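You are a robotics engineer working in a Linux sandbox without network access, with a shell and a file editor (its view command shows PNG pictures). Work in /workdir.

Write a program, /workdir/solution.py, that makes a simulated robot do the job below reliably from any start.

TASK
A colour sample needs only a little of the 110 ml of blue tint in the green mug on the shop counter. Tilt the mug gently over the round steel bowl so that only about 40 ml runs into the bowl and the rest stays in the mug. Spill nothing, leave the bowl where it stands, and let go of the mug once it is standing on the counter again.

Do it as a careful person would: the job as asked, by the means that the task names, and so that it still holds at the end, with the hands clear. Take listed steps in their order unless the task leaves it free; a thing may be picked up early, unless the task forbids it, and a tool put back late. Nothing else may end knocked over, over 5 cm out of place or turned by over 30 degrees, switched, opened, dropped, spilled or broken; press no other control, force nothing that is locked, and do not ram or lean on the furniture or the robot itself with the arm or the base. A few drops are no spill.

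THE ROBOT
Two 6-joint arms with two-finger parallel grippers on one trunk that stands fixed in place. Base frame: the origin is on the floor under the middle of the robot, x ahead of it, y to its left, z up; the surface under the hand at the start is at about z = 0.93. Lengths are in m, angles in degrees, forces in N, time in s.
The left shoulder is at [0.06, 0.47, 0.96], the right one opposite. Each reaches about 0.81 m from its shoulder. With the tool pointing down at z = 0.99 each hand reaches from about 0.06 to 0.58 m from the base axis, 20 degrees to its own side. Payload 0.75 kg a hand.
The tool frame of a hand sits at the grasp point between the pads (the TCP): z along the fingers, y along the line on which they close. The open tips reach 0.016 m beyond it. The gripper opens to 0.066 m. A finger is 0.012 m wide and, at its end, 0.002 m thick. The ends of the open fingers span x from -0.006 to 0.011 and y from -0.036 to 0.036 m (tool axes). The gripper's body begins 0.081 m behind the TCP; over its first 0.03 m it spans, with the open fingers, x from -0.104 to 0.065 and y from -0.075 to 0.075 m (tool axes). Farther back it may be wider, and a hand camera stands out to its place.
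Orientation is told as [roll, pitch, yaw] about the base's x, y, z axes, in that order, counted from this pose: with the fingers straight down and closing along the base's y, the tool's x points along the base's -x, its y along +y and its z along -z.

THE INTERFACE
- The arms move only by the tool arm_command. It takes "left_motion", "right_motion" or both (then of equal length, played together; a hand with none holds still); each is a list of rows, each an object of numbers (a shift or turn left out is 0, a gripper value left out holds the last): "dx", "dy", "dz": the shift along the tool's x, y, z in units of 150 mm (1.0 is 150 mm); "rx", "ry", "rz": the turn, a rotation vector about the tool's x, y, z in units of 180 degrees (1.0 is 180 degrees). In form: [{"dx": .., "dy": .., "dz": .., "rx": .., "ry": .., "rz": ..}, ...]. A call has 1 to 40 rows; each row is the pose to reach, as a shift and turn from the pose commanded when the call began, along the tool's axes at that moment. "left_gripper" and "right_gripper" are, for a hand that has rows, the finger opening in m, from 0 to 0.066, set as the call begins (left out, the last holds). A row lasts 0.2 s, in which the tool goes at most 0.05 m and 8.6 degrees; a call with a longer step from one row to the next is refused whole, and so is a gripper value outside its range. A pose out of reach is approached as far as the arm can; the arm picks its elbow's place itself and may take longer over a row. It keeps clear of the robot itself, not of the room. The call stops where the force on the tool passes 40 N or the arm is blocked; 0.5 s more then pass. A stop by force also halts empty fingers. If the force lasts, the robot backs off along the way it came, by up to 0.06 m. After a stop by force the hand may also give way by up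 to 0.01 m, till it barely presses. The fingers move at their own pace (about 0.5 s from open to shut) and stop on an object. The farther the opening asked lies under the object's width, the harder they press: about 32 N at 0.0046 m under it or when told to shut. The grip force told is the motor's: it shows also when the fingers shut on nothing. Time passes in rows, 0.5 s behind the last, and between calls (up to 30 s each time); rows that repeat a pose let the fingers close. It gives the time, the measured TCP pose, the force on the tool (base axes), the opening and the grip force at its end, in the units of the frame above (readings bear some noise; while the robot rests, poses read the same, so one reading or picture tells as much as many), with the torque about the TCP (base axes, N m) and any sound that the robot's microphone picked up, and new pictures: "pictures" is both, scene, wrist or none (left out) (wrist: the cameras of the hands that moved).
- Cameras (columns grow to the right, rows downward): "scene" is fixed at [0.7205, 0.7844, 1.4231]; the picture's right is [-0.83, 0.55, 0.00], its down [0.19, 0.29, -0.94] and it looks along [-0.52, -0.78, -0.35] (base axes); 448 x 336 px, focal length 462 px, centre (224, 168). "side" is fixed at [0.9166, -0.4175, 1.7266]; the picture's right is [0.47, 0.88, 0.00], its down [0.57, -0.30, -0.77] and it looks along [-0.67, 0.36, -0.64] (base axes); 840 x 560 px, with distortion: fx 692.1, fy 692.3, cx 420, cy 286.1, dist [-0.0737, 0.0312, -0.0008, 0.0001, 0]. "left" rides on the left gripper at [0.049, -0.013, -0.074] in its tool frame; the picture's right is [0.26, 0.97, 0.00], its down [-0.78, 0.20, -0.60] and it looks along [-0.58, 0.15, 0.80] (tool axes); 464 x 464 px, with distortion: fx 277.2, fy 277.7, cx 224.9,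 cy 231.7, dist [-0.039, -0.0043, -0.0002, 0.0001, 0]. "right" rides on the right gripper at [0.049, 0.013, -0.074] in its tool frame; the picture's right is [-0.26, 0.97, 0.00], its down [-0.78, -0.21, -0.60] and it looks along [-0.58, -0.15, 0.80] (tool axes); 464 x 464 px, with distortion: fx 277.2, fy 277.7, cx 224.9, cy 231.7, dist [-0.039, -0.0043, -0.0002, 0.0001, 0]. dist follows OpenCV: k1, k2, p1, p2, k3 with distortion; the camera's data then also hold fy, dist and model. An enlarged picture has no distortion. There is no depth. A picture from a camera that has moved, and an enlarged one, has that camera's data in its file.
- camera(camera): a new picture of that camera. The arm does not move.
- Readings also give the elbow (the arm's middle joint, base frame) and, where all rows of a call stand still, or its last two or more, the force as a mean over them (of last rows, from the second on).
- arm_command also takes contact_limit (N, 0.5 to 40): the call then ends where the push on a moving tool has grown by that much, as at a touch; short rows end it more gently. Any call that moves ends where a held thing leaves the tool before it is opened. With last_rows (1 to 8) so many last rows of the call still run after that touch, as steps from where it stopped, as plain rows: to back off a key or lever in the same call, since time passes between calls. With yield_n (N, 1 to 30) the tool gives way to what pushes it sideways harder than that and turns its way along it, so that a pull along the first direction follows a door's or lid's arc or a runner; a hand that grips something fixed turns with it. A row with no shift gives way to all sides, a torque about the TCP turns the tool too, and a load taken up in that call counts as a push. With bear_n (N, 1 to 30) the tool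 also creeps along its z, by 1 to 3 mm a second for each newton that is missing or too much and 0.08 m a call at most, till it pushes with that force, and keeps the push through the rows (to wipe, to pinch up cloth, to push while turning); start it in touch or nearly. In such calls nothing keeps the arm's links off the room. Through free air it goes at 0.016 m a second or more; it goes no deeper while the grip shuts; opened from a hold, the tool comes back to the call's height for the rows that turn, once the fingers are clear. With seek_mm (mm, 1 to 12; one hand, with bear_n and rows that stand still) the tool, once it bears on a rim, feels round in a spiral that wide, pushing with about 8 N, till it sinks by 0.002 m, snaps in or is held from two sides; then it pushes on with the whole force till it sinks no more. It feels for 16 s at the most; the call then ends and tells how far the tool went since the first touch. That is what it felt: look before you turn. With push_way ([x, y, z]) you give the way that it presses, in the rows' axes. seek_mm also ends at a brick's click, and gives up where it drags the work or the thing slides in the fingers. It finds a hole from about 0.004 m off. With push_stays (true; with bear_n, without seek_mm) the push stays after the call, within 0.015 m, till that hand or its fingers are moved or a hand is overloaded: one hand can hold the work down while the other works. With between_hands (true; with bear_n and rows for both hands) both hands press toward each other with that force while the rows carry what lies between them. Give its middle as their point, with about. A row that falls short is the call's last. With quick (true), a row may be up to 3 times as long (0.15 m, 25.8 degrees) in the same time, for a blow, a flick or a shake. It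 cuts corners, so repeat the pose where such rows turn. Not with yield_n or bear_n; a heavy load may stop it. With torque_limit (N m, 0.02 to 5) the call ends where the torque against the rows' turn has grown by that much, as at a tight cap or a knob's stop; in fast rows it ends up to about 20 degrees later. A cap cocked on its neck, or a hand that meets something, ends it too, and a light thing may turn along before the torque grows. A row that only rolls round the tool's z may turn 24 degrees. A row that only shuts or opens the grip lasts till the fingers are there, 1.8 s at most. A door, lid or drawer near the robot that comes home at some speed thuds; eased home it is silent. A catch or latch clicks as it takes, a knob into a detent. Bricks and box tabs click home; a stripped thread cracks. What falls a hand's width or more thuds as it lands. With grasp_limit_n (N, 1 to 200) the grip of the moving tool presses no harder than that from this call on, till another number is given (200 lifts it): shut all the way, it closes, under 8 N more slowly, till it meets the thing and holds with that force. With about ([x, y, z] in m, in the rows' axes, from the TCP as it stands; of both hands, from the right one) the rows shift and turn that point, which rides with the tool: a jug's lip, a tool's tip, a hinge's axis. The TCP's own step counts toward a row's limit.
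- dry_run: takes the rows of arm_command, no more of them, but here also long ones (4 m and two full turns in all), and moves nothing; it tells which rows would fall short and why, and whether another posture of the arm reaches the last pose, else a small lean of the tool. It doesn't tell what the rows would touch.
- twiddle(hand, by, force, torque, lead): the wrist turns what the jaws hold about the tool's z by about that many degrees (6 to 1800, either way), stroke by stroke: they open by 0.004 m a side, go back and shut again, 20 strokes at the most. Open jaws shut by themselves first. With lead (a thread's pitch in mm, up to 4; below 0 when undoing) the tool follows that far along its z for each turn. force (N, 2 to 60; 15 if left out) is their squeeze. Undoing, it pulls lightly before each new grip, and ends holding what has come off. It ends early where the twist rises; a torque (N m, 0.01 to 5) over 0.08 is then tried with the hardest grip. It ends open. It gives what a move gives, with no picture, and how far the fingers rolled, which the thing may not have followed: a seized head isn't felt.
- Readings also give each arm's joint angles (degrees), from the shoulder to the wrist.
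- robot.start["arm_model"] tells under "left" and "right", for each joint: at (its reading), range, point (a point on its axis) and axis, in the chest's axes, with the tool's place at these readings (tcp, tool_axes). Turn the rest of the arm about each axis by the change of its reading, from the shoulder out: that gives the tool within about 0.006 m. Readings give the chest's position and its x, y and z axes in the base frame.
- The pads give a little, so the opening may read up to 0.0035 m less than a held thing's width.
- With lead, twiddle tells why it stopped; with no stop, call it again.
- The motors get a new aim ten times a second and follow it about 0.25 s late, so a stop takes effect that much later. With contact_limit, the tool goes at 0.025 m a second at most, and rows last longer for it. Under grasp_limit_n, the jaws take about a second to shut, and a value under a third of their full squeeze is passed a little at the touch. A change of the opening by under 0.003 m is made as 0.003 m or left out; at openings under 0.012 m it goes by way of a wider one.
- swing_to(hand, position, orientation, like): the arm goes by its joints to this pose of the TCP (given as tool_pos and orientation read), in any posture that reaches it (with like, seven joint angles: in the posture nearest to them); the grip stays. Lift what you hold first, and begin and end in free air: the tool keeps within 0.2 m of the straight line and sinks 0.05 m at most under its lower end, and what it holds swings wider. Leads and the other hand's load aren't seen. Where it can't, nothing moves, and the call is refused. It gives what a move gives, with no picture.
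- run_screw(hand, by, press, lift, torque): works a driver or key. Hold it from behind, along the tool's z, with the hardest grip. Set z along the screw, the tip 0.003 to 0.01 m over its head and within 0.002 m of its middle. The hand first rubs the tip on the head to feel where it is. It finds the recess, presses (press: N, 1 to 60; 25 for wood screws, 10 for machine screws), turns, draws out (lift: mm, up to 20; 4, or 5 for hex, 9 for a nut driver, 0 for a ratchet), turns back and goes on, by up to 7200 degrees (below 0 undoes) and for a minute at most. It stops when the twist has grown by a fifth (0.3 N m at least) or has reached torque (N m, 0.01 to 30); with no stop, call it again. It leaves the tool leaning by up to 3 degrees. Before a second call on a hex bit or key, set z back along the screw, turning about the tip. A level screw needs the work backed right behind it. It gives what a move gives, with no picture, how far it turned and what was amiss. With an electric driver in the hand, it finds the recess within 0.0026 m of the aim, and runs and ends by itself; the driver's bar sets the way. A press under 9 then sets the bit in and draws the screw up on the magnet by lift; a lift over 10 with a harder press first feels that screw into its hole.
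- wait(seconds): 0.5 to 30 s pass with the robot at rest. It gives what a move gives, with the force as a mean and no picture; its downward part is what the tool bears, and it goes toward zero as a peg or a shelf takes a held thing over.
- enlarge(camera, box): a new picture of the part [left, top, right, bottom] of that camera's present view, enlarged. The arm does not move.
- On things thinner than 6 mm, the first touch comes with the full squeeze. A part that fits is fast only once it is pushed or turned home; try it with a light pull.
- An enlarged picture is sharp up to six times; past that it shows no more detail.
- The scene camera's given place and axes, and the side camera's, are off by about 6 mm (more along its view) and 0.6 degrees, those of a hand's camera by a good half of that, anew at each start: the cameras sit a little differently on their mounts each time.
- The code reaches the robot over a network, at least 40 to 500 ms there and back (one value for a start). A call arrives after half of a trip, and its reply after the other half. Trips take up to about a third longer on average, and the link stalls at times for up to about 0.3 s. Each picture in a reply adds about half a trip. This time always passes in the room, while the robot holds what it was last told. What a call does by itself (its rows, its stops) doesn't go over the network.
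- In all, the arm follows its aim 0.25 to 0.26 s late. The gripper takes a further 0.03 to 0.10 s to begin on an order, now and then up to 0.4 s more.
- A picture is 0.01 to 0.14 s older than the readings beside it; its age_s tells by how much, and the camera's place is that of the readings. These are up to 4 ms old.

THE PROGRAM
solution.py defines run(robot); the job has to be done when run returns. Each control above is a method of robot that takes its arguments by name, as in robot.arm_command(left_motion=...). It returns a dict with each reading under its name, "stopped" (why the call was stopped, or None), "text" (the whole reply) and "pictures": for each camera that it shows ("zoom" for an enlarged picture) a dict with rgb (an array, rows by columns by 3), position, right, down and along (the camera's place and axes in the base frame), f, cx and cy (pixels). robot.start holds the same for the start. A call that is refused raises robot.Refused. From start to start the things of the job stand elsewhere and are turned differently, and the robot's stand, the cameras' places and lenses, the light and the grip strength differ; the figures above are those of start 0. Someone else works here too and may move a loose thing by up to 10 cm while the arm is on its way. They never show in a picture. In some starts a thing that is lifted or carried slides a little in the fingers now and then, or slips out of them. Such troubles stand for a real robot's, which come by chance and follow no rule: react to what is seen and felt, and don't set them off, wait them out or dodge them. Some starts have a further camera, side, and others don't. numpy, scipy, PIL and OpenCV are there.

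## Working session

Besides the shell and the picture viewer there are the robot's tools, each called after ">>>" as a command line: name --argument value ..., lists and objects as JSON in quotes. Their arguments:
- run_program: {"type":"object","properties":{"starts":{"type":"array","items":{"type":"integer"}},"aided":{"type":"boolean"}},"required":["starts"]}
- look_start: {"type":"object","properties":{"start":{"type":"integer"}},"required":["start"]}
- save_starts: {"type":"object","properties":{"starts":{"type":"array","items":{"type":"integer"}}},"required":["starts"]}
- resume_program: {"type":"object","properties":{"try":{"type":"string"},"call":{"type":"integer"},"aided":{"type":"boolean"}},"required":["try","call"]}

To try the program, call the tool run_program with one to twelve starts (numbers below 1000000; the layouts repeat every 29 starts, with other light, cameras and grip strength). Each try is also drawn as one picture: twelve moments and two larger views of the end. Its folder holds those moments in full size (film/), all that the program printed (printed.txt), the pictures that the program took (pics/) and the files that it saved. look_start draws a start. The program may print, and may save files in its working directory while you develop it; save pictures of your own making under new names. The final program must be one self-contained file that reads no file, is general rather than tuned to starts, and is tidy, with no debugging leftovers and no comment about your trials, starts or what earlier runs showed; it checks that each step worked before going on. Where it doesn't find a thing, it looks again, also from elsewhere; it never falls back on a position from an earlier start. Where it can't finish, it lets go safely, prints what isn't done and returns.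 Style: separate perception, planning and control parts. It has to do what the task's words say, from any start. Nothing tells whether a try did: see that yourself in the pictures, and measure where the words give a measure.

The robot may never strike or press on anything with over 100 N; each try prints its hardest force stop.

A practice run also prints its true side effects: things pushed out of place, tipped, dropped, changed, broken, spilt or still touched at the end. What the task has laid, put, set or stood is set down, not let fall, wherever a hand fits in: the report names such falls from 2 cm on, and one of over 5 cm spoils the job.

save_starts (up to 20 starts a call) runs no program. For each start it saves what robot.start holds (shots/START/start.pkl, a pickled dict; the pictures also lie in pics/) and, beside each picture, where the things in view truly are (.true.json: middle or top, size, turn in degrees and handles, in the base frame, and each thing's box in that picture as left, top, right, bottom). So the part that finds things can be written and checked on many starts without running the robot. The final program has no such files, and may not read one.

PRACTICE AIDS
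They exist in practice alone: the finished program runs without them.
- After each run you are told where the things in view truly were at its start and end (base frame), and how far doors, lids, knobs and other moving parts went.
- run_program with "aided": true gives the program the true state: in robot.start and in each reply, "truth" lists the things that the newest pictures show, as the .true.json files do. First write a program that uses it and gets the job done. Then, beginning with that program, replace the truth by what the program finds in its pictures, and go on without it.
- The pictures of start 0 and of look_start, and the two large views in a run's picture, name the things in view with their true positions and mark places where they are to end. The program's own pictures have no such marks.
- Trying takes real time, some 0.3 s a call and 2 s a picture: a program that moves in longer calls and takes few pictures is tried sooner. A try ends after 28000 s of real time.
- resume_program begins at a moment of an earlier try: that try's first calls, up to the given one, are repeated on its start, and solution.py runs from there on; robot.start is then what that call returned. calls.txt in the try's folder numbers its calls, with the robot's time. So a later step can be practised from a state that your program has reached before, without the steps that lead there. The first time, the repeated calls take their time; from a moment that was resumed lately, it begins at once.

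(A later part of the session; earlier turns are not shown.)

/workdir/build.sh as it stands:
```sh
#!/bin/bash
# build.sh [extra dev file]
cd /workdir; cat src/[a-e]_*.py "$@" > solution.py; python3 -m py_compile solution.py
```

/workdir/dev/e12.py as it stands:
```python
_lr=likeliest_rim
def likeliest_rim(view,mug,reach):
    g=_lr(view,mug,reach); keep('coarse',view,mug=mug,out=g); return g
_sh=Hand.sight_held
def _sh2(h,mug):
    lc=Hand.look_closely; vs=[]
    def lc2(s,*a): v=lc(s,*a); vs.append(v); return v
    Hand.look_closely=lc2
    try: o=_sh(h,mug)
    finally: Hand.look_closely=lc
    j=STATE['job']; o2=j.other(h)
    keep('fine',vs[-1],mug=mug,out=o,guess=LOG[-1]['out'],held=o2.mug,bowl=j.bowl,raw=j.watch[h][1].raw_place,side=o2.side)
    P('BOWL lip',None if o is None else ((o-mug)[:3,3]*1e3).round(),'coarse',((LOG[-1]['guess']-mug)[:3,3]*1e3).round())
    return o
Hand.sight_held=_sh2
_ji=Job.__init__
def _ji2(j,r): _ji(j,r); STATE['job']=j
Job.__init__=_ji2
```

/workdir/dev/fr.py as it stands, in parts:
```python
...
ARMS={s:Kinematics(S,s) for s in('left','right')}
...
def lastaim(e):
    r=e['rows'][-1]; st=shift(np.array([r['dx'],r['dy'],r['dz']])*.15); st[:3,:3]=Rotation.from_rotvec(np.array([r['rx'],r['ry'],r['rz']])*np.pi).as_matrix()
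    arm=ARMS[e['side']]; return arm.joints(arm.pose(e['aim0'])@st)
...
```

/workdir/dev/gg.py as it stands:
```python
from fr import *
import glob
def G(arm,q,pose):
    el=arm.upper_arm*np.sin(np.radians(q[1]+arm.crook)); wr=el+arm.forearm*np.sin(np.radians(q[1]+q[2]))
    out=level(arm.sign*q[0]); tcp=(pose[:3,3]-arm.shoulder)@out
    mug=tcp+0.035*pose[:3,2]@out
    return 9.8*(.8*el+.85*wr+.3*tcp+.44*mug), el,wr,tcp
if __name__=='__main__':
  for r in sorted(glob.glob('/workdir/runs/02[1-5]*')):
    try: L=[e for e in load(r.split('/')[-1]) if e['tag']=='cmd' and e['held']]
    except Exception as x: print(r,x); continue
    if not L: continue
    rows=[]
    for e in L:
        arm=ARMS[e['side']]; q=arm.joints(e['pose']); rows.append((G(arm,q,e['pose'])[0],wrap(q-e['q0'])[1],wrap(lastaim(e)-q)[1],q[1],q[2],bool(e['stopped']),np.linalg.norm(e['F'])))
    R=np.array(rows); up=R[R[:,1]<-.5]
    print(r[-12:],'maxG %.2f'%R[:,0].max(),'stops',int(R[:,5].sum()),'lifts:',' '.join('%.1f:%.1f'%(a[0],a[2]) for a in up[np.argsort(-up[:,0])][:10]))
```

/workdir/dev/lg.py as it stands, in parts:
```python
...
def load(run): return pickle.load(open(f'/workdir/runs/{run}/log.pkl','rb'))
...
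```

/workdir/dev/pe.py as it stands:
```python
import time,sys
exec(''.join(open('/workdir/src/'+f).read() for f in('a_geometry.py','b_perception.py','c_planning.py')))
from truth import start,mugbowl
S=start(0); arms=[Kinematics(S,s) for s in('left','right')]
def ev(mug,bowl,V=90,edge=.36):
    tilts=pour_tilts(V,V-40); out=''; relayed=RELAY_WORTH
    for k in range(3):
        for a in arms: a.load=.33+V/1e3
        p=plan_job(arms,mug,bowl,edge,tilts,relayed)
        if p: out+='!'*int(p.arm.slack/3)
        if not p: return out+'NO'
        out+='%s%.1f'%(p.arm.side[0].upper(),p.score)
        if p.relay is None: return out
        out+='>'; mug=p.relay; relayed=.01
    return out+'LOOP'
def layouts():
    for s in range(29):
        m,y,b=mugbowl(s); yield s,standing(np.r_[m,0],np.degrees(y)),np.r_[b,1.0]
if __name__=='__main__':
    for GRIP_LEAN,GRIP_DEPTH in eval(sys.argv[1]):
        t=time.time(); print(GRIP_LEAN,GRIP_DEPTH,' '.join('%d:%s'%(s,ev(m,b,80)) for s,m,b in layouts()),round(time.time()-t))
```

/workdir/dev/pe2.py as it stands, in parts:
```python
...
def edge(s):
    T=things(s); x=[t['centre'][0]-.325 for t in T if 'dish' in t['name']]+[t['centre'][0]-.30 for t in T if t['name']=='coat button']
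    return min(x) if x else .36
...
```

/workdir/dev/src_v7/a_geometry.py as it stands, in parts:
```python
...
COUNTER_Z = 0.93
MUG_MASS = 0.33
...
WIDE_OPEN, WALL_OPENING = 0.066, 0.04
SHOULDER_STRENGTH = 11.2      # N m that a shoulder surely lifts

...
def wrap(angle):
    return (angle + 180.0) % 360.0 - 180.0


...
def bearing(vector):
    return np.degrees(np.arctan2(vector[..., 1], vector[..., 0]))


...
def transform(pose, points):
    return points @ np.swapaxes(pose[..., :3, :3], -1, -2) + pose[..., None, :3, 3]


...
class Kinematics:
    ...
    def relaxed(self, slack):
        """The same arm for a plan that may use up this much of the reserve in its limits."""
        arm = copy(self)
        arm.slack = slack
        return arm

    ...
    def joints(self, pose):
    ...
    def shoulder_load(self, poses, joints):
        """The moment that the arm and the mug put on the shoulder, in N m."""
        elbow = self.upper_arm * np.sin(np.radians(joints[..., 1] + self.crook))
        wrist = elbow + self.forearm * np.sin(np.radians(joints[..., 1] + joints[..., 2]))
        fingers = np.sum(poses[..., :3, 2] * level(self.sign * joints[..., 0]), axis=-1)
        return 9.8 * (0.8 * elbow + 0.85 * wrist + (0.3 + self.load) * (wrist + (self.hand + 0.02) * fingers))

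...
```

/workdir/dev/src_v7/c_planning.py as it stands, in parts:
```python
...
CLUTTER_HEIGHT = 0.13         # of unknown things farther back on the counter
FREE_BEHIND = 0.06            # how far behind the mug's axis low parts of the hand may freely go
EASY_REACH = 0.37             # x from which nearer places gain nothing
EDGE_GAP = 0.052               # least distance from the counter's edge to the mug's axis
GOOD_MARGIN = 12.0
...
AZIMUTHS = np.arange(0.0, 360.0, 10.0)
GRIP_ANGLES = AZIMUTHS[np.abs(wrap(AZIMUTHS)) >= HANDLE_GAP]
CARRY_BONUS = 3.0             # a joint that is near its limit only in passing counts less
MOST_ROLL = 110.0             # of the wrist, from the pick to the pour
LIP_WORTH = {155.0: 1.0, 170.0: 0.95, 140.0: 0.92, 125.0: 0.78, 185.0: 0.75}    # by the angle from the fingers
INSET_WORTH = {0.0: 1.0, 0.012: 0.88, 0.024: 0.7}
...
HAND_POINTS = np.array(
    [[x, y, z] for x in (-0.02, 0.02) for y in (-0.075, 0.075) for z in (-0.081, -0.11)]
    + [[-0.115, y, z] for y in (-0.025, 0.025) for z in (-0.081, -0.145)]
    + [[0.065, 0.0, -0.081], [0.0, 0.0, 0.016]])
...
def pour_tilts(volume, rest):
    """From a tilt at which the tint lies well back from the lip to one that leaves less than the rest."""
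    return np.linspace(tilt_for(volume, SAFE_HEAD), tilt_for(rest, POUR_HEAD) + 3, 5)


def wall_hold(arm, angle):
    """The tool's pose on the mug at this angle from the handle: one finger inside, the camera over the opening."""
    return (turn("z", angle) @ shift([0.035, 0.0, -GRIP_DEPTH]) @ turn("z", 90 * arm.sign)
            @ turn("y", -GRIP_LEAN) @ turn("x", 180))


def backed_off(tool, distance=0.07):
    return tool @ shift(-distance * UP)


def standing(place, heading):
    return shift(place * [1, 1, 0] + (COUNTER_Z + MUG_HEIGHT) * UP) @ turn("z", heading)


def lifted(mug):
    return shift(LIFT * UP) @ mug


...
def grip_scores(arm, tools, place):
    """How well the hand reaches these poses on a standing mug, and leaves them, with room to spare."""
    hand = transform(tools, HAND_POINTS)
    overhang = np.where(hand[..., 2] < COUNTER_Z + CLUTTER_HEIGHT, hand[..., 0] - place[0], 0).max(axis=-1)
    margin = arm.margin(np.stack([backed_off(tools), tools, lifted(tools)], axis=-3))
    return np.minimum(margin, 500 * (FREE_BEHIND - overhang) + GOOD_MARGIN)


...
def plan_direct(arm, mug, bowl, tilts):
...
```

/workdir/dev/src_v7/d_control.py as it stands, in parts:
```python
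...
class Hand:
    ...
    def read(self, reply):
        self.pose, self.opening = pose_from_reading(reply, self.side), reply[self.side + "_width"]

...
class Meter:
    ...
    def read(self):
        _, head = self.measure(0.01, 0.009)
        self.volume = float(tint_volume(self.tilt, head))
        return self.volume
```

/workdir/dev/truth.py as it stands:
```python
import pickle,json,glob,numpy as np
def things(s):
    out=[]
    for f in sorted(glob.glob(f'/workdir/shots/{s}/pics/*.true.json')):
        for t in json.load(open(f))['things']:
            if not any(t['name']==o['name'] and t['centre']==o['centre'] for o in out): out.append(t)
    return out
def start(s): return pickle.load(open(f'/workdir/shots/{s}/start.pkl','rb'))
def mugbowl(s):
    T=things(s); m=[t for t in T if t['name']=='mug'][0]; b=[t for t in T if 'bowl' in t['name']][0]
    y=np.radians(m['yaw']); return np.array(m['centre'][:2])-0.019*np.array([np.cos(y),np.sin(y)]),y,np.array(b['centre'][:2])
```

```bash
cd /workdir; cut -c1-200 runs/028_start239/full.txt | sed -n 1,110p
```

```text
  20 bowl [ 0.434 -0.104  1.   ] [array([ 0.431, -0.105]), array([ 0.437, -0.108])]
  34 mug left [0.502 0.173] hdl 88 V 79.2 rest 39.2
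  34 plan left score 4.4 az -80 (array([0.412, 0.173]), 90)
  52   servo [ 7. -1. 13.] lean 5.4 F24
  55   servo [4. 2. 0.] lean 5.6 F30
  59   servo [ 3.  2. -2.] lean 5.9 F6
  62   servo [1. 0. 0.] lean 5.8 F5
  64   hold r34.0 d18.6 lean -23.3/2.8 az-82 w7.7 tilt 7.9 true None F26 q [ 22  37  48  26  85 121]
  68   hold r34.4 d18.2 lean -21.1/0.7 az-82 w7.0 tilt 5.9 true None F23 q [ 23  37  43  24  88 124]
  70   hold r34.4 d18.3 lean -20.9/0.6 az-82 w7.0 tilt 6.2 true None F12 q [ 23  37  42  24  88 124]
  70 bowlcheck same
  75   hold r34.5 d18.2 lean -19.7/1.4 az-80 w6.7 tilt 2.3 true None F24 q [ 31  15  77  16  75 128]
 100 bowl [ 0.433 -0.104  1.   ] [array([ 0.43 , -0.105]), array([ 0.438, -0.108])]
 111 mug left [0.403 0.173] hdl 94 V 79.2 rest 39.2
 111 plan left score 6.4 az 60 False
 118   servo [ 1.  6. -5.] lean 5.4 F26
 122   servo [4. 2. 1.] lean 5.2 F25
 125   servo [3. 2. 0.] lean 5.1 F23
 128   servo [0. 0. 0.] lean 5.2 F23
 130   servo [-0. -0. -0.] lean 5.1 F11
 133   hold r34.3 d15.2 lean -23.7/-0.7 az61 w7.4 tilt 5.3 true None F4 q [ 48  18  77 -17  94 -68]
 136   hold r34.3 d15.2 lean -23.2/-1.2 az60 w7.4 tilt 5.5 true None F15 q [ 48  18  73 -17  99 -69]
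 139   hold r34.4 d15.2 lean -23.2/-1.2 az60 w7.4 tilt 5.3 true None F25 q [ 48  18  73 -17  98 -69]
 139 bowlcheck same
 144   hold r34.4 d15.2 lean -23.3/-1.2 az60 w7.4 tilt 4.7 true None F22 q [ 53  24  63 -20  95 -91]
 148   hold r34.5 d15.0 lean -23.5/-0.9 az60 w7.4 tilt 5.4 true None F33 q [  55   34   46  -19   93 -115]
 152   hold r35.1 d12.5 lean -18.9/-2.3 az63 w6.4 tilt 25.7 true None F10 q [  61   35   42  -39   83 -132]
 156   hold r35.4 d9.9 lean -17.4/-2.3 az63 w5.8 tilt 45.3 true None F20 q [  64   35   41  -50   68 -142]
 160   hold r35.3 d10.2 lean -17.3/-2.6 az63 w5.8 tilt 56.7 true None F6 q [  65   40   43  -61   57 -142]
 162 bowlcheck same
 162 BOWL lip [-22. -21.   8.] coarse [-16. -15.   5.]
Beginning anew: the left arm was stopped: stopped in row 2 (left hand): the force on the tool passed its limit at 40 N (the readings are from after the stop); the commanded pose is now the measured on
 172   hold r35.2 d10.7 lean -17.5/-2.8 az63 w5.8 tilt 52.8 true None F38 q [  62   40   47  -55   51 -150]
While freeing the hand, the left arm was stopped: stopped in row 7 (left hand): the force on the tool passed its limit at 40 N (the readings are from after the stop); the commanded pose is now the mea
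 177   hold r35.3 d10.6 lean -17.4/-2.7 az63 w5.8 tilt 48.0 true None F19 q [  61   40   46  -50   56 -154]
 183   hold r35.3 d10.4 lean -17.6/-2.6 az63 w5.8 tilt 32.9 true None F21 q [  57   32   42  -29   68 -164]
 189   hold r35.3 d10.5 lean -17.7/-2.7 az63 w5.8 tilt 9.4 true None F37 q [  51   30   43  -11   83 -162]
 205   hold r35.8 d8.6 lean -13.9/-3.1 az64 w4.8 tilt 3.6 true None F16 q [  47   28   56    0   81 -159]
 238 bowl [ 0.418 -0.101  1.   ] [array([ 0.416, -0.102]), array([ 0.422, -0.105])]
 249 mug left [0.413 0.038] hdl -2 V 78.6 rest 38.6
 249 plan left score 8.8 az 70 False
 254   servo [ 3.  1. -0.] lean 5.8 F32
 258   servo [5. 1. 2.] lean 5.7 F8
 262   servo [5. 1. 0.] lean 5.5 F9
 265   servo [ 0. -0.  0.] lean 5.6 F22
 267   hold r33.3 d18.4 lean -23.6/2.2 az69 w7.4 tilt 7.2 true None F10 q [  48   25   68   -5   67 -152]
 277   hold r34.5 d17.2 lean -19.3/-1.2 az72 w6.1 tilt 1.8 true None F20 q [  49   26   61   -7   74 -153]
 286   hold r34.2 d18.1 lean -18.9/-1.9 az72 w6.1 tilt 4.8 true None F13 q [  47   28   57   -2   79 -154]
 286 bowlcheck same
 304   hold r34.2 d17.9 lean -18.8/-1.8 az72 w6.1 tilt 16.4 true None F22 q [  54   34   42  -21   81 -162]
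 310   hold r34.6 d17.0 lean -19.1/-0.9 az72 w6.1 tilt 36.8 true None F33 q [  59   36   42  -38   68 -167]
 322   hold r34.8 d16.1 lean -16.0/-1.1 az73 w5.4 tilt 57.2 true None F22 q [  62   37   50  -59   52 -158]
 332 bowlcheck same
 332 BOWL lip [-20. -21.   6.] coarse [-15. -16.   3.]
 332 stance lip 139 heading 180 inset 34 [55. 62. 68. 75. 81.]
 332   hold r34.7 d16.3 lean -16.0/-1.1 az73 w5.4 tilt 55.3 true None F17 q [  62   39   45  -55   57 -162]
 332 METER tilt 61.4 bias 2.2 up [8.  6.4]
 342   hold r34.7 d16.2 lean -16.0/-1.1 az73 w5.4 tilt 56.4 true None F26 q [  63   39   48  -58   55 -159]
 342 METER tilt 62.4 bias 2.4 up [8.  6.6]
 348   hold r35.6 d13.5 lean -13.0/0.6 az74 w4.8 tilt 60.3 true None F17 q [  63   37   51  -64   53 -154]
 348 V 77.1 tilt 65.8 head -0.7
 354   hold r35.3 d14.5 lean -13.3/0.1 az74 w4.8 tilt 62.8 true None F13 q [  65   39   50  -68   58 -153]
 354 V 75.4 tilt 68.8 head 1.8
 359   hold r35.5 d14.0 lean -13.2/0.4 az74 w4.8 tilt 64.8 true None F12 q [  65   38   52  -71   56 -150]
 359 V 72.8 tilt 70.8 head 3.1
 364   hold r35.2 d14.7 lean -13.4/-0.0 az74 w4.8 tilt 67.6 true None F22 q [  65   38   55  -76   56 -146]
 364 V 65.2 tilt 73.5 head 4.0
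 370   hold r35.0 d15.2 lean -13.6/-0.2 az74 w4.8 tilt 69.9 true None F21 q [  66   37   57  -80   56 -143]
 370 V 55.0 tilt 75.6 head 3.8
 374   hold r35.0 d15.1 lean -13.5/-0.2 az74 w4.8 tilt 71.0 true None F13 q [  66   37   58  -82   55 -142]
 374 V 50.3 tilt 76.7 head 3.7
 379   hold r35.5 d13.9 lean -13.1/0.6 az74 w4.8 tilt 70.8 true None F12 q [  66   37   58  -82   55 -141]
 379 V 47.6 tilt 76.9 head 3.4
 384   hold r35.0 d15.0 lean -13.4/-0.0 az74 w4.8 tilt 71.8 true None F12 q [  66   37   58  -83   56 -141]
 384 V 45.6 tilt 77.7 head 3.6
 388   hold r35.1 d15.0 lean -13.5/0.0 az73 w4.8 tilt 71.3 true None F23 q [  66   37   59  -83   56 -140]
 388 V 43.5 tilt 77.3 head 2.9
 393   hold r35.7 d13.3 lean -12.9/1.1 az74 w4.8 tilt 71.5 true None F12 q [  66   37   60  -84   56 -140]
 393 V 40.4 tilt 77.2 head 2.2
 412   hold r35.4 d13.6 lean -9.0/0.7 az74 w3.8 tilt 59.0 true None F38 q [  63   41   41  -56   60 -164]
 417   hold r35.7 d13.6 lean -10.7/1.7 az73 w3.8 tilt 40.5 true None F24 q [  59   35   42  -38   70 -168]
 423   hold r35.6 d13.3 lean -9.4/0.7 az74 w3.8 tilt 22.4 true None F12 q [  54   33   42  -21   81 -164]
 429   hold r35.1 d15.0 lean -8.7/-0.7 az75 w3.8 tilt 4.1 true None F31 q [  46   36   42    1   95 -158]
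 452 mug left [0.416 0.04 ] hdl -2 V 40.2 rest 38.6
Done: about 38 ml of 40 ml have been poured.
```

View /workdir/runs/028_start239/film.png

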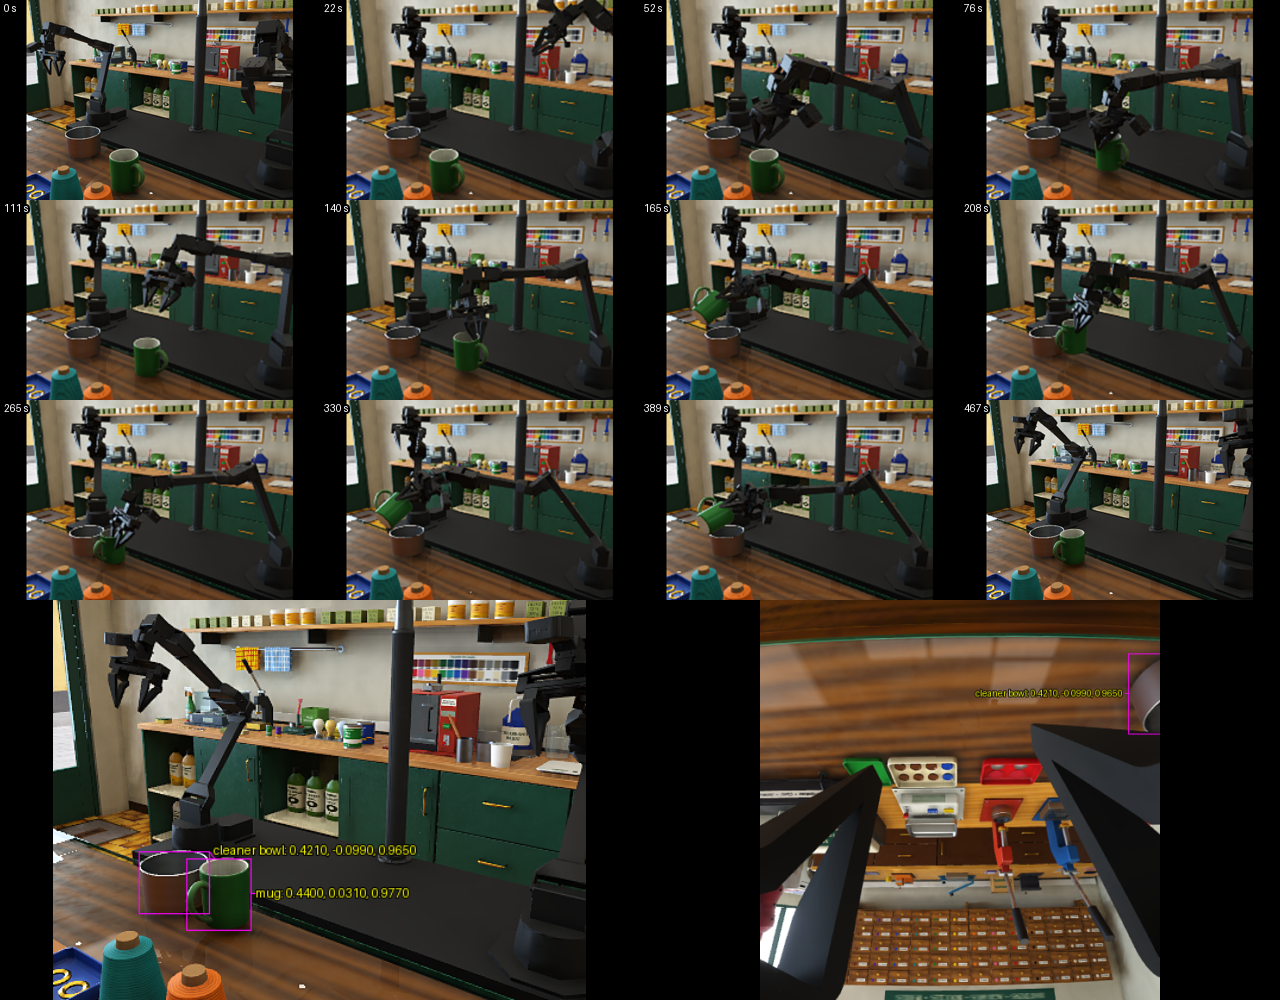

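```bash
cd /workdir/dev; cat pe2.py; python3 pe2.py "[7,21,26,27,20,17,16]"
```

```text
from pe import *
from truth import things
from multiprocessing import Pool
L={s:(m,b) for s,m,b in layouts()}
def edge(s):
    T=things(s); x=[t['centre'][0]-.325 for t in T if 'dish' in t['name']]+[t['centre'][0]-.30 for t in T if t['name']=='coat button']
    return min(x) if x else .36
def job(s):
    m,b=L[s]; o=[]
    for dm,db,V in(((0,0),(0,0),75),((0,0),(0,0),110),((.022,-.015),(.005,-.01),110),((.022,-.015),(.022,-.015),110),((-.02,.015),(0,0.01),110)):
        o.append(ev(shift([*dm,0])@m,b+[*db,0],V,edge(s)+dm[0]+.006))
    return '%d e%.2f '%(s,edge(s))+' '.join(o)
if __name__=='__main__':
    print('\n'.join(Pool(2).map(job,eval(sys.argv[1]))))
7 e0.36 L4.7>L6.7 L2.1>L2.9 !L0.5>!L0.7 !L1.5>!R2.3 L5.8
21 e0.36 L4.4>R6.0 L4.4>R6.0 L0.6>R0.9 L3.5>R5.4 L6.0>R6.0
26 e0.31 L8.1>R12.8 L8.0>R12.7 L8.0>R12.7 L8.1>R11.8 L8.0>R9.8
27 e0.31 L7.2>R9.2 L6.8>R9.2 !L1.6>R1.6 !L1.6>R2.1 L6.7>R9.1
20 e0.31 L5.7>R9.0 L5.5>R8.6 L5.6>R8.6 L5.3>R8.2 L5.5>R8.5
17 e0.26 L10.1 L8.5 L8.5 L8.1 L8.6
16 e0.26 L8.3>R10.6 L8.3>R9.9 L8.3>R10.1 L8.2>R12.9 L8.2>R12.8
```

```bash
cd /workdir/dev; cat pe.py; cat > pe6.py <<'E'
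from pe import *
import sys
L={s:(m,b) for s,m,b in layouts()}
m,b=L[int(sys.argv[1])]; V=float(sys.argv[2])
print(m[:3,3],bearing(m[:3,0]),b)
tilts=pour_tilts(V,V-40)
for slack in (0,3):
  for p in ([.412,.173],[.412,.12],[.412,.08],[.412,.05],[.412,.03],[.44,.035]):
    row=[]
    for h in range(0,360,30):
        out=[]
        for a in ARMS:
            a.load=MUG_MASS+V/1000
            pl=plan_direct(a.relaxed(slack),standing(np.array([*p,0]),h),b,tilts)
            out.append('%4.1f'%pl.score if pl else '  - ')
        row.append('/'.join(out))
    print(slack,p,' '.join(row))
E
grep -n "arms" pe.py | head
```

```text
import time,sys
exec(''.join(open('/workdir/src/'+f).read() for f in('a_geometry.py','b_perception.py','c_planning.py')))
from truth import start,mugbowl
S=start(0); arms=[Kinematics(S,s) for s in('left','right')]
def ev(mug,bowl,V=90,edge=.36):
    tilts=pour_tilts(V,V-40); out=''; relayed=RELAY_WORTH
    for k in range(3):
        for a in arms: a.load=.33+V/1e3
        p=plan_job(arms,mug,bowl,edge,tilts,relayed)
        if p: out+='!'*int(p.arm.slack/3)
        if not p: return out+'NO'
        out+='%s%.1f'%(p.arm.side[0].upper(),p.score)
        if p.relay is None: return out
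        out+='>'; mug=p.relay; relayed=.01
    return out+'LOOP'
def layouts():
    for s in range(29):
        m,y,b=mugbowl(s); yield s,standing(np.r_[m,0],np.degrees(y)),np.r_[b,1.0]
if __name__=='__main__':
    for GRIP_LEAN,GRIP_DEPTH in eval(sys.argv[1]):
        t=time.time(); print(GRIP_LEAN,GRIP_DEPTH,' '.join('%d:%s'%(s,ev(m,b,80)) for s,m,b in layouts()),round(time.time()-t))
4:S=start(0); arms=[Kinematics(S,s) for s in('left','right')]
8:        for a in arms: a.load=.33+V/1e3
9:        p=plan_job(arms,mug,bowl,edge,tilts,relayed)
```

```bash
cd /workdir/dev; sed -i 's/ARMS/arms/' pe6.py; time python3 pe6.py 7 90
```

```text
[0.51001396 0.17010408 1.025     ] 84.0 [ 0.436 -0.102  1.   ]
0 [0.412, 0.173]  5.4/  -   5.4/  -   5.4/  -   5.4/  -    - /  -   5.4/  -   5.4/  -   5.4/  -   4.9/  -   5.4/  -   5.4/  -   5.4/  - 
0 [0.412, 0.12]  5.4/  -   5.4/  -   5.4/  -   3.5/  -   3.8/  -   5.4/  -   5.4/  -   5.4/  -   3.8/  -   5.4/  -   5.4/  -   5.4/  - 
0 [0.412, 0.08]  5.4/  -   5.4/  -   5.4/  -   0.1/  -   5.4/  -   5.4/  -   5.4/  -   4.9/  -   5.4/  -   5.4/  -   5.4/  -   5.4/  - 
0 [0.412, 0.05]  5.3/  -   5.3/  -   2.9/  -   0.1/  -   5.3/  -   5.3/  -   5.3/  -   0.1/  -   5.3/  -   5.3/  -   5.3/  -   5.3/  - 
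0 [0.412, 0.03]  5.3/ 4.5  5.3/ 4.5  0.1/ 4.5  0.1/ 4.5  5.3/ 4.5  5.3/  -   4.8/ 3.2  0.1/ 4.5  5.3/ 4.5  5.3/  -   5.3/  -   5.3/  - 
0 [0.44, 0.035]  5.6/  -   5.6/  -    - /  -   0.1/  -   5.6/  -   5.6/  -   5.1/  -   0.1/  -   5.6/  -   5.6/  -   5.6/  -   5.6/  - 
3 [0.412, 0.173]  6.6/  -   6.6/  -   6.6/  -   6.6/  -   0.2/  -   6.6/  -   6.6/  -   6.6/  -   6.6/  -   6.6/  -   6.6/  -   6.6/  - 
3 [0.412, 0.12]  6.5/  -   6.5/  -   6.5/  -   6.5/  -   6.5/  -   6.5/  -   6.5/  -   6.5/  -   5.7/  -   6.5/  -   6.5/  -   6.5/  - 
3 [0.412, 0.08]  6.5/  -   6.5/  -   6.5/  -   1.2/  -   6.5/  -   6.5/  -   6.5/  -   6.5/  -   5.6/  -   6.5/  -   6.5/  -   6.5/  - 
3 [0.412, 0.05]  6.5/  -   6.5/  -   5.9/  -   1.2/  -   6.5/  -   6.5/  -   6.5/  -   1.2/  -   5.6/  -   6.5/  -   6.5/  -   6.5/  - 
3 [0.412, 0.03]  6.4/ 7.5  6.4/ 7.5  1.2/ 7.5  1.2/ 7.5  6.4/ 7.5  6.4/ 0.3  6.4/ 6.2  1.2/ 7.5  5.6/ 7.5  6.4/  -   6.4/  -   6.4/  - 
3 [0.44, 0.035]  6.8/  -   6.8/  -    - /  -   1.3/  -   6.8/  -   6.8/  -   6.8/  -   1.3/  -   5.9/  -   6.8/  -   6.8/  -   6.8/  - 
real	0m16.518s
user	0m16.146s
sys	0m0.063s
```

```bash
cd /workdir/dev; cat > pe7.py <<'E'
from pe import *
import pe
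from pe2 import edge,L
from multiprocessing import Pool
_g=pe.grip_scores
def job(s):
    m,b=L[s]; o=[]
    for k in (1.0,1.5):
        def g(arm,tools,place):
            hand = transform(tools, HAND_POINTS)
            overhang = np.where(hand[..., 2] < COUNTER_Z + CLUTTER_HEIGHT, hand[..., 0] - place[0], 0).max(axis=-1)
            margin = arm.margin(np.stack([backed_off(tools), tools, lifted(tools)], axis=-3))
            return np.minimum(k*margin, 500 * (FREE_BEHIND - overhang) + GOOD_MARGIN)
        pe.grip_scores=g
        o.append('%-28s'%' '.join(ev(m,b,V,edge(s)+.006) for V in (80,108)))
    return '%2d '%s+' | '.join(o)
print('\n'.join(Pool(2).map(job,range(29))))
E
time python3 pe7.py
```

```text
 0 L6.6 L6.1>R7.5               | L6.6 L6.1>R7.5              
 1 L6.5>R9.5 L8.0>R12.8         | L8.4>R12.8 L8.3>R12.8       
 2 L10.3 L9.9                   | L10.3 L9.9                  
 3 L10.4 L9.1                   | L10.4 L9.1                  
 4 L7.8>R12.3 L7.8>R12.3        | L8.0>R12.6 L8.0>R12.9       
 5 L12.0 L12.0                  | L12.0 L12.0                 
 6 L11.8 L10.8                  | L11.8 L10.8                 
 7 L4.5>L6.5 L2.3>L3.2          | L4.5>L6.5 L2.3>L3.2         
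 8 L8.2>R12.7 L8.4>R12.9        | L8.2>R12.4 L8.4>R12.9       
 9 L9.2 L9.2                    | L10.2 L9.8                  
10 L12.0 L11.5                  | L12.0 L11.5                 
11 L10.8 L10.7                  | L10.8 L10.7                 
12 L8.8 L7.0                    | L8.8 L7.0                   
13 L12.4 L12.3                  | L12.4 L12.3                 
14 L12.5 L12.5                  | L12.5 L12.5                 
15 L11.5 L10.7                  | L11.5 L10.7                 
16 L8.3>R10.3 L8.3>R9.9         | L8.3>R10.3 L8.3>R9.9        
17 L9.3 L8.5                    | L9.3 L9.6                   
18 L11.0 L8.1                   | L11.0 L9.7                  
19 L9.0 L7.1                    | L9.0 L7.1                   
20 L5.7>R8.6 L5.5>R8.6          | L8.3>R12.9 L8.2>R12.5       
21 L4.4>R6.0 L4.4>R6.0          | L6.5>R6.0 L6.1>R6.0         
22 L10.4 L10.0                  | L10.4 L10.0                 
23 L6.5>R7.6 L6.4>R7.5          | L7.8>R8.5 L7.8>R8.1         
24 L12.2 L12.1                  | L12.2 L12.1                 
25 L8.6 L6.7>R10.3              | L8.6 L8.4>R12.9             
26 L8.1>R12.8 L8.0>R12.7        | L8.3>R12.0 L8.2>R11.8       
27 L7.1>R9.2 L6.8>R9.2          | L7.9>R11.4 L8.2>R12.2       
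28 L11.4 L10.9                  | L11.4 L10.9                 
real	0m32.738s
user	0m58.374s
sys	0m0.392s
```

```bash
cd /workdir/dev; cat fr2.py; python3 fr2.py 028_start239 150 210 | cut -c1-220
```

```text
from gg import *
np.set_printoptions(precision=1,suppress=True,linewidth=220)
for e in load(sys.argv[1]):
    if e['tag']=='cmd' and e['held'] and float(sys.argv[2])<=e['t']<=float(sys.argv[3]):
        arm=ARMS[e['side']]; q=arm.joints(e['pose']); tau=(jac(arm,q).T@np.r_[e['F'],np.cross(-arm.hand*e['pose'][:3,2],e['F'])])[1:3]
        print('%.0f'%e['t'],e['side'][0],'S' if e['stopped'] else ' ','n%2d'%len(e['rows']),'q %.1f %.1f'%(q[1],q[2]),'G %.2f'%G(arm,q,e['pose'])[0],'dq',wrap(q-e['q0'])[1:3],'lead',wrap(lastaim(e)-q)[1:3],'tau',tau,'F %.0f'%np.linalg.norm(e['F']),'z %.3f'%e['pose'][2,3])
152 l   n13 q 35.3 42.6 G 10.23 dq [ 0.8 -3.8] lead [-3.7  0.2] tau [5.9 3.1] F 10 z 1.087
156 l   n11 q 34.6 42.0 G 10.48 dq [-0.8 -0.4] lead [-1.3  0.1] tau [-0.1  1.5] F 20 z 1.146
160 l   n 8 q 39.4 43.5 G 11.13 dq [4.5 2.2] lead [-0.6  0.1] tau [-1.2 -1. ] F 6 z 1.125
162 l   n 4 q 40.4 42.3 G 11.20 dq [ 0.6 -0.4] lead [-1.  -0.2] tau [-1.   2.2] F 33 z 1.121
167 l S n 6 q 40.1 48.4 G 11.29 dq [-0.4  6.2] lead [-7.2  5. ] tau [-0.4  2.6] F 29 z 1.083
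169 l   n 7 q 40.0 47.3 G 11.29 dq [-0.1 -1.1] lead [-5.9  0.2] tau [15.3  5.1] F 38 z 1.085
170 l S n 7 q 39.9 47.6 G 11.28 dq [-0.2  0.4] lead [-5.4  4.2] tau [0.2 2.8] F 29 z 1.083
172 l   n 4 q 39.9 47.7 G 11.28 dq [-0.   0.2] lead [-1.6  0.3] tau [ 4.2 -0.7] F 31 z 1.082
175 l S n10 q 39.3 45.8 G 11.15 dq [-0.8 -1.3] lead [-9.9 -3.9] tau [-0.6 -0.6] F 3 z 1.081
177 l   n 4 q 39.3 46.4 G 11.15 dq [-0.   0.8] lead [-0.9 -0.3] tau [ 2.  -0.7] F 19 z 1.078
181 l   n10 q 31.1 43.9 G 10.29 dq [-8.5 -1.8] lead [-1.7 -2.6] tau [7.5 4. ] F 14 z 1.146
183 l   n 6 q 31.9 42.5 G 10.34 dq [ 0.7 -1.4] lead [ 0.8 -1.6] tau [-0.4  1.5] F 21 z 1.129
186 l   n 7 q 29.7 40.8 G 9.96 dq [-2.6 -1. ] lead [-1.7 -1.6] tau [7.5 1. ] F 37 z 1.136
189 l   n 7 q 29.8 43.4 G 9.84 dq [0.1 2.7] lead [ 1.2 -1.5] tau [ 0.2 -0.4] F 5 z 1.099
191 l   n 4 q 29.7 42.3 G 9.75 dq [-0.5 -0.7] lead [-1.4 -2.5] tau [6.7 3.8] F 13 z 1.102
193 l   n 5 q 31.2 43.2 G 9.89 dq [1.4 1. ] lead [ 1.4 -1.7] tau [-1.2 -0.7] F 3 z 1.081
195 l   n 4 q 31.4 41.7 G 9.87 dq [ 0.2 -1.4] lead [-1.8 -2. ] tau [7.5 3.9] F 13 z 1.085
197 l   n 5 q 31.3 47.2 G 9.90 dq [-0.2  5.6] lead [ 0.3 -1.2] tau [ 1.2 -0.9] F 16 z 1.055
199 l   n 5 q 28.9 46.0 G 9.63 dq [-2.5 -1.1] lead [-1.9 -1.7] tau [7.3 4.1] F 14 z 1.083
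201 l   n 6 q 29.2 52.0 G 9.75 dq [0.2 6.1] lead [ 0.7 -0.1] tau [-1.1 -1.3] F 7 z 1.048
203 l   n 5 q 28.0 51.6 G 9.60 dq [-1.3 -0.3] lead [-1.9 -1.5] tau [7.1 3.2] F 13 z 1.060
205 l   n 5 q 27.9 56.2 G 9.60 dq [-0.1  4.7] lead [ 0.7 -0.6] tau [-0.6 -1.2] F 8 z 1.035
208 l   n 7 q 27.6 53.1 G 9.52 dq [-0.7 -2.5] lead [-1.6 -2. ] tau [7.1 3.9] F 13 z 1.053
```

```bash
cd /workdir/dev; cat > pe8.py <<'E'
from pe import *
from pe2 import edge,L
np.set_printoptions(precision=2,suppress=True,linewidth=200)
s=int(sys.argv[1]); m,b=L[s]; V=float(sys.argv[2])
for a in arms: a.load=MUG_MASS+V/1e3
tilts=pour_tilts(V,V-40)
for x in (.40,.406,.412,.418,.425):
  for gap in (.135,.125):
    y=b[1]+np.sqrt(gap**2-(x-b[0])**2)
    out=[]
    for a in arms:
        t=standing(np.array([x,y,0]),0.0)@wall_hold(a,AZIMUTHS)
        g=grip_scores(a,t,np.array([x,y,1])); i=g.argmax()
        P=np.stack([backed_off(t[i]),t[i],lifted(t[i])]); q=a.joints(P)
        out.append('%s %.1f (n>0 %d) az %d el %s G %s'%(a.side[0],g[i],(g>0).sum(),AZIMUTHS[i],q[:,2].round(),a.shoulder_load(P,q)))
    print(x,round(y,3),' | '.join(out))
E
python3 pe8.py 7 90
```

```text
0.4 0.028 l 25.5 (n>0 11) az 70 el [67. 72. 67.] G [8.55 9.1  9.1 ] | r 9.3 (n>0 4) az 300 el [50. 54. 48.] G [ 9.62 10.17 10.19]
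0.4 0.018 l 25.1 (n>0 11) az 70 el [64. 69. 64.] G [8.75 9.29 9.29] | r 13.6 (n>0 6) az 300 el [54. 58. 53.] G [9.41 9.98 9.99]
0.406 0.03 l 24.7 (n>0 10) az 70 el [66. 71. 66.] G [8.61 9.16 9.15] | r 6.7 (n>0 4) az 300 el [48. 52. 46.] G [ 9.73 10.29 10.31]
0.406 0.019 l 24.3 (n>0 9) az 70 el [63. 68. 63.] G [8.8  9.35 9.34] | r 11.2 (n>0 4) az 300 el [52. 56. 50.] G [ 9.53 10.09 10.11]
0.412 0.031 l 23.9 (n>0 10) az 70 el [66. 70. 65.] G [8.67 9.22 9.22] | r 4.1 (n>0 3) az 300 el [46. 50. 43.] G [ 9.85 10.39 10.42]
0.412 0.021 l 23.3 (n>0 8) az 70 el [63. 67. 62.] G [8.86 9.41 9.41] | r 8.9 (n>0 4) az 300 el [50. 54. 48.] G [ 9.64 10.2  10.22]
0.418 0.032 l 23.2 (n>0 9) az 70 el [65. 69. 64.] G [8.74 9.29 9.29] | r 1.3 (n>0 3) az 300 el [43. 47. 40.] G [ 9.95 10.5  10.53]
0.418 0.022 l 22.2 (n>0 8) az 70 el [62. 66. 61.] G [8.93 9.47 9.47] | r 6.5 (n>0 4) az 300 el [48. 52. 45.] G [ 9.74 10.3  10.33]
0.425 0.033 l 22.3 (n>0 9) az 70 el [63. 68. 63.] G [8.83 9.38 9.38] | r -2.0 (n>0 0) az 300 el [41. 45. 37.] G [10.07 10.61 10.65]
0.425 0.023 l 20.8 (n>0 8) az 70 el [60. 65. 60.] G [9.01 9.56 9.56] | r 3.6 (n>0 3) az 300 el [46. 49. 43.] G [ 9.87 10.42 10.45]
```

```bash
cd /workdir; python3 - <<'E'
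p='src/c_planning.py'; s=open(p).read()
s=s.replace("EDGE_GAP = 0.052 ","EDGE_GAP = 0.046 ")
s=s.replace("CARRY_BONUS = 3.0             # a joint that is near its limit only in passing counts less\n","CARRY_BONUS = 3.0             # a joint that is near its limit only in passing counts less\nGRIP_GAIN = 1.5               # and so does one that is near it only while the mug stands\n")
s=s.replace("return np.minimum(margin, 500 * (FREE_BEHIND - overhang) + GOOD_MARGIN)","return np.minimum(GRIP_GAIN * margin, 500 * (FREE_BEHIND - overhang) + GOOD_MARGIN)")
open(p,'w').write(s)
E
cd dev; sed -i 's/edge(s)+dm\[0\]+.006/edge(s)+dm[0]+.003/' pe2.py; time python3 pe2.py "range(29)"
```

```text
0 e0.26 L6.7 L6.1>R7.5 L7.0>R7.7 L5.9>R7.4 L6.0>R6.0
1 e0.26 L8.3>R12.5 L8.3>R12.8 L8.3>R12.8 L8.3>R12.8 L8.3>R12.2
2 e0.26 L10.9 L9.5 L9.5 L8.7 L10.0
3 e0.31 L10.4 L9.1 L7.6 L6.7>R6.0 L10.1
4 e0.26 L8.0>R12.6 L8.0>R12.9 L8.2>R12.9 L8.2>R11.9 L7.7>R11.9
5 e0.26 L12.0 L12.0 L11.2 L10.6 L11.8
6 e0.26 L11.8 L10.6 L10.6 L10.2 L11.7
7 e0.36 L4.7>L6.6 L3.4>R5.2 !L0.5>!L0.7 L3.0>R4.6 L6.6>R6.0
8 e0.26 L8.2>R12.7 L8.4>R12.9 L8.4>R12.9 L8.4>R12.7 L8.4>R13.0
9 e0.26 L10.2 L9.5 L8.0 L7.1 L10.0
10 e0.26 L12.0 L11.5 L11.6 L10.6 L11.8
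11 e0.31 L11.1 L10.6 L9.5 L7.7 L10.6
12 e0.31 L9.4 L7.0 L6.2>R8.0 L7.7>R8.2 L8.4
13 e0.26 L12.4 L12.3 L11.5 L10.7 L12.3
14 e0.26 L12.5 L12.5 L12.4 L12.3 L12.5
15 e0.31 L11.5 L10.7 L10.5 L10.2 L10.6
16 e0.26 L8.3>R10.6 L8.3>R9.9 L8.3>R10.1 L8.3>R9.8 L8.3>R9.8
17 e0.26 L10.1 L9.6 L8.5 L8.1 L10.1
18 e0.31 L11.0 L9.7 L7.2>R6.0 L7.1>R6.0 L10.7
19 e0.31 L9.4 L7.1 L5.8 L1.7 L7.5
20 e0.31 L8.3>R12.5 L8.3>R12.5 L8.0>R12.8 L5.3>R8.2 L8.0>R12.8
21 e0.36 L6.6>R6.0 L6.3>R6.0 L4.3>R6.0 L5.9>R6.0 L6.1>R6.0
22 e0.26 L10.4 L10.0 L9.4 L8.8 L10.2
23 e0.26 L7.8>R10.2 L7.8>R8.0 L7.8>R10.1 L6.2>R8.3 L6.3>R7.4
24 e0.26 L12.2 L12.1 L11.1 L10.8 L11.9
25 e0.26 L8.6 L8.4>R12.9 L8.4>R12.9 L8.4>R12.3 L8.4>R12.9
26 e0.31 L8.3>R11.9 L8.2>R11.8 L8.2>R11.9 L8.2>R11.4 L8.1>R11.6
27 e0.31 L7.2>R9.2 L8.2>R12.2 !L2.4>L0.1>R12.7 !L2.4>R0.7 L8.2>R11.7
28 e0.31 L11.4 L10.9 L9.8 L9.0 L11.0
real	0m50.089s
user	1m24.289s
sys	0m0.912s
```

```bash
cd /workdir; sed -i 's/SHOULDER_STRENGTH = 11.2 /SHOULDER_STRENGTH = 11.1 /' src/a_geometry.py; cd dev; time python3 pe2.py "range(29)"; cat > gmax.py <<'E'
from gg import *
import glob,os
for r in sorted(glob.glob('/workdir/runs/02[78]_*')):
    n=os.path.basename(r); best=(0,)
    for e in load(n):
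        if e['tag']=='cmd' and e['held']:
            arm=ARMS[e['side']]; q=arm.joints(e['pose']); g=G(arm,q,e['pose'])[0]
            if g>best[0]: best=(round(float(g),2),e['side'],round(e['t']),round(float(wrap(lastaim(e)-q)[1]),1))
    print(n,int(n[9:])%29,best)
E
python3 gmax.py
```

```text
0 e0.26 L6.6 L6.1>R7.5 L7.0>R7.7 L5.9>R7.4 L6.0>R6.0
1 e0.26 L8.3>R12.5 L8.3>R12.8 L8.3>R12.8 L8.3>R12.8 L8.3>R12.2
2 e0.26 L10.9 L9.5 L9.5 L8.7 L10.0
3 e0.31 L10.4 L9.1 L7.4 L6.7>R6.0 L10.1
4 e0.26 L8.0>R12.6 L8.0>R12.9 L8.2>R12.9 L8.2>R11.9 L7.7>R11.9
5 e0.26 L12.0 L12.0 L11.2 L10.6 L11.8
6 e0.26 L11.8 L10.6 L10.6 L10.2 L11.7
7 e0.36 L4.2>L5.9 L3.4>R5.2 !!L2.4>!L0.0>!R3.6 L3.0>R4.6 L6.6>R6.0
8 e0.26 L8.2>R12.7 L8.4>R12.9 L8.4>R12.9 L8.4>R12.7 L8.4>R13.0
9 e0.26 L10.2 L9.5 L8.0 L7.1 L10.0
10 e0.26 L12.0 L11.5 L11.6 L10.6 L11.8
11 e0.31 L11.1 L10.6 L9.5 L7.5 L10.6
12 e0.31 L8.7 L6.9 L6.2>R8.0 L7.7>R8.2 L8.4
13 e0.26 L12.4 L12.3 L11.5 L10.7 L12.3
14 e0.26 L12.5 L12.5 L12.4 L12.3 L12.5
15 e0.31 L11.5 L10.7 L10.5 L10.2 L10.6
16 e0.26 L8.3>R10.6 L8.3>R9.9 L8.3>R10.1 L8.3>R9.8 L8.3>R9.8
17 e0.26 L10.1 L9.6 L8.5 L8.0 L10.1
18 e0.31 L11.0 L9.7 L7.2>R6.0 L7.1>R6.0 L10.7
19 e0.31 L8.7 L6.9 L5.1 L0.3 L7.5
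20 e0.31 L8.3>R12.5 L8.3>R12.5 L8.0>R12.8 L5.3>R8.2 L8.0>R12.8
21 e0.36 L6.6>R6.0 L6.3>R6.0 L4.3>R6.0 L5.9>R6.0 L6.1>R6.0
22 e0.26 L10.4 L10.0 L9.4 L8.8 L10.2
23 e0.26 L7.8>R10.2 L7.8>R8.0 L7.8>R10.1 L6.2>R8.3 L6.3>R7.4
24 e0.26 L12.2 L12.1 L11.1 L10.8 L11.9
25 e0.26 L8.6 L8.4>R12.9 L8.4>R12.9 L8.4>R12.3 L8.4>R12.9
26 e0.31 L8.3>R11.9 L8.2>R11.8 L8.2>R11.9 L8.2>R11.4 L8.1>R11.6
27 e0.31 L7.2>R9.2 L8.2>R12.2 !L2.4>L0.1>R12.7 !L2.4>R0.7 L8.2>R11.7
28 e0.31 L11.4 L10.9 L9.8 L8.9 L11.0
027_start203 0 (10.24, 'right', 209, -1.0)
027_start204 1 (10.16, 'left', 77, -2.9)
027_start205 2 (10.83, 'left', 79, -0.5)
027_start206 3 (9.52, 'left', 48, 3.3)
027_start207 4 (10.05, 'left', 98, -2.4)
027_start208 5 (9.47, 'left', 61, -1.2)
027_start209 6 (9.38, 'left', 59, -0.2)
027_start210 7 (10.56, 'left', 202, -3.1)
027_start211 8 (10.3, 'left', 210, -2.4)
027_start212 9 (10.74, 'left', 134, -1.6)
027_start213 10 (9.57, 'left', 98, -1.1)
027_start214 11 (10.69, 'left', 119, -0.1)
028_start215 12 (11.13, 'left', 67, -2.6)
028_start216 13 (9.85, 'left', 84, -0.6)
028_start217 14 (9.31, 'left', 83, -0.6)
028_start218 15 (10.28, 'left', 76, -2.3)
028_start219 16 (10.12, 'left', 52, -1.7)
028_start220 17 (10.55, 'right', 182, -2.9)
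028_start221 18 (10.65, 'left', 72, -0.9)
028_start222 19 (11.26, 'left', 98, -0.8)
028_start223 20 (10.26, 'right', 119, -1.0)
028_start224 21 (10.59, 'right', 128, -2.0)
028_start225 22 (10.61, 'left', 69, 0.1)
028_start239 7 (11.29, 'left', 169, -5.9)
real	0m50.022s
user	1m24.632s
sys	0m0.786s
```

```bash
cd /workdir; ./build.sh dev/trace.py dev/e12.py
```

```text
(no output)
```

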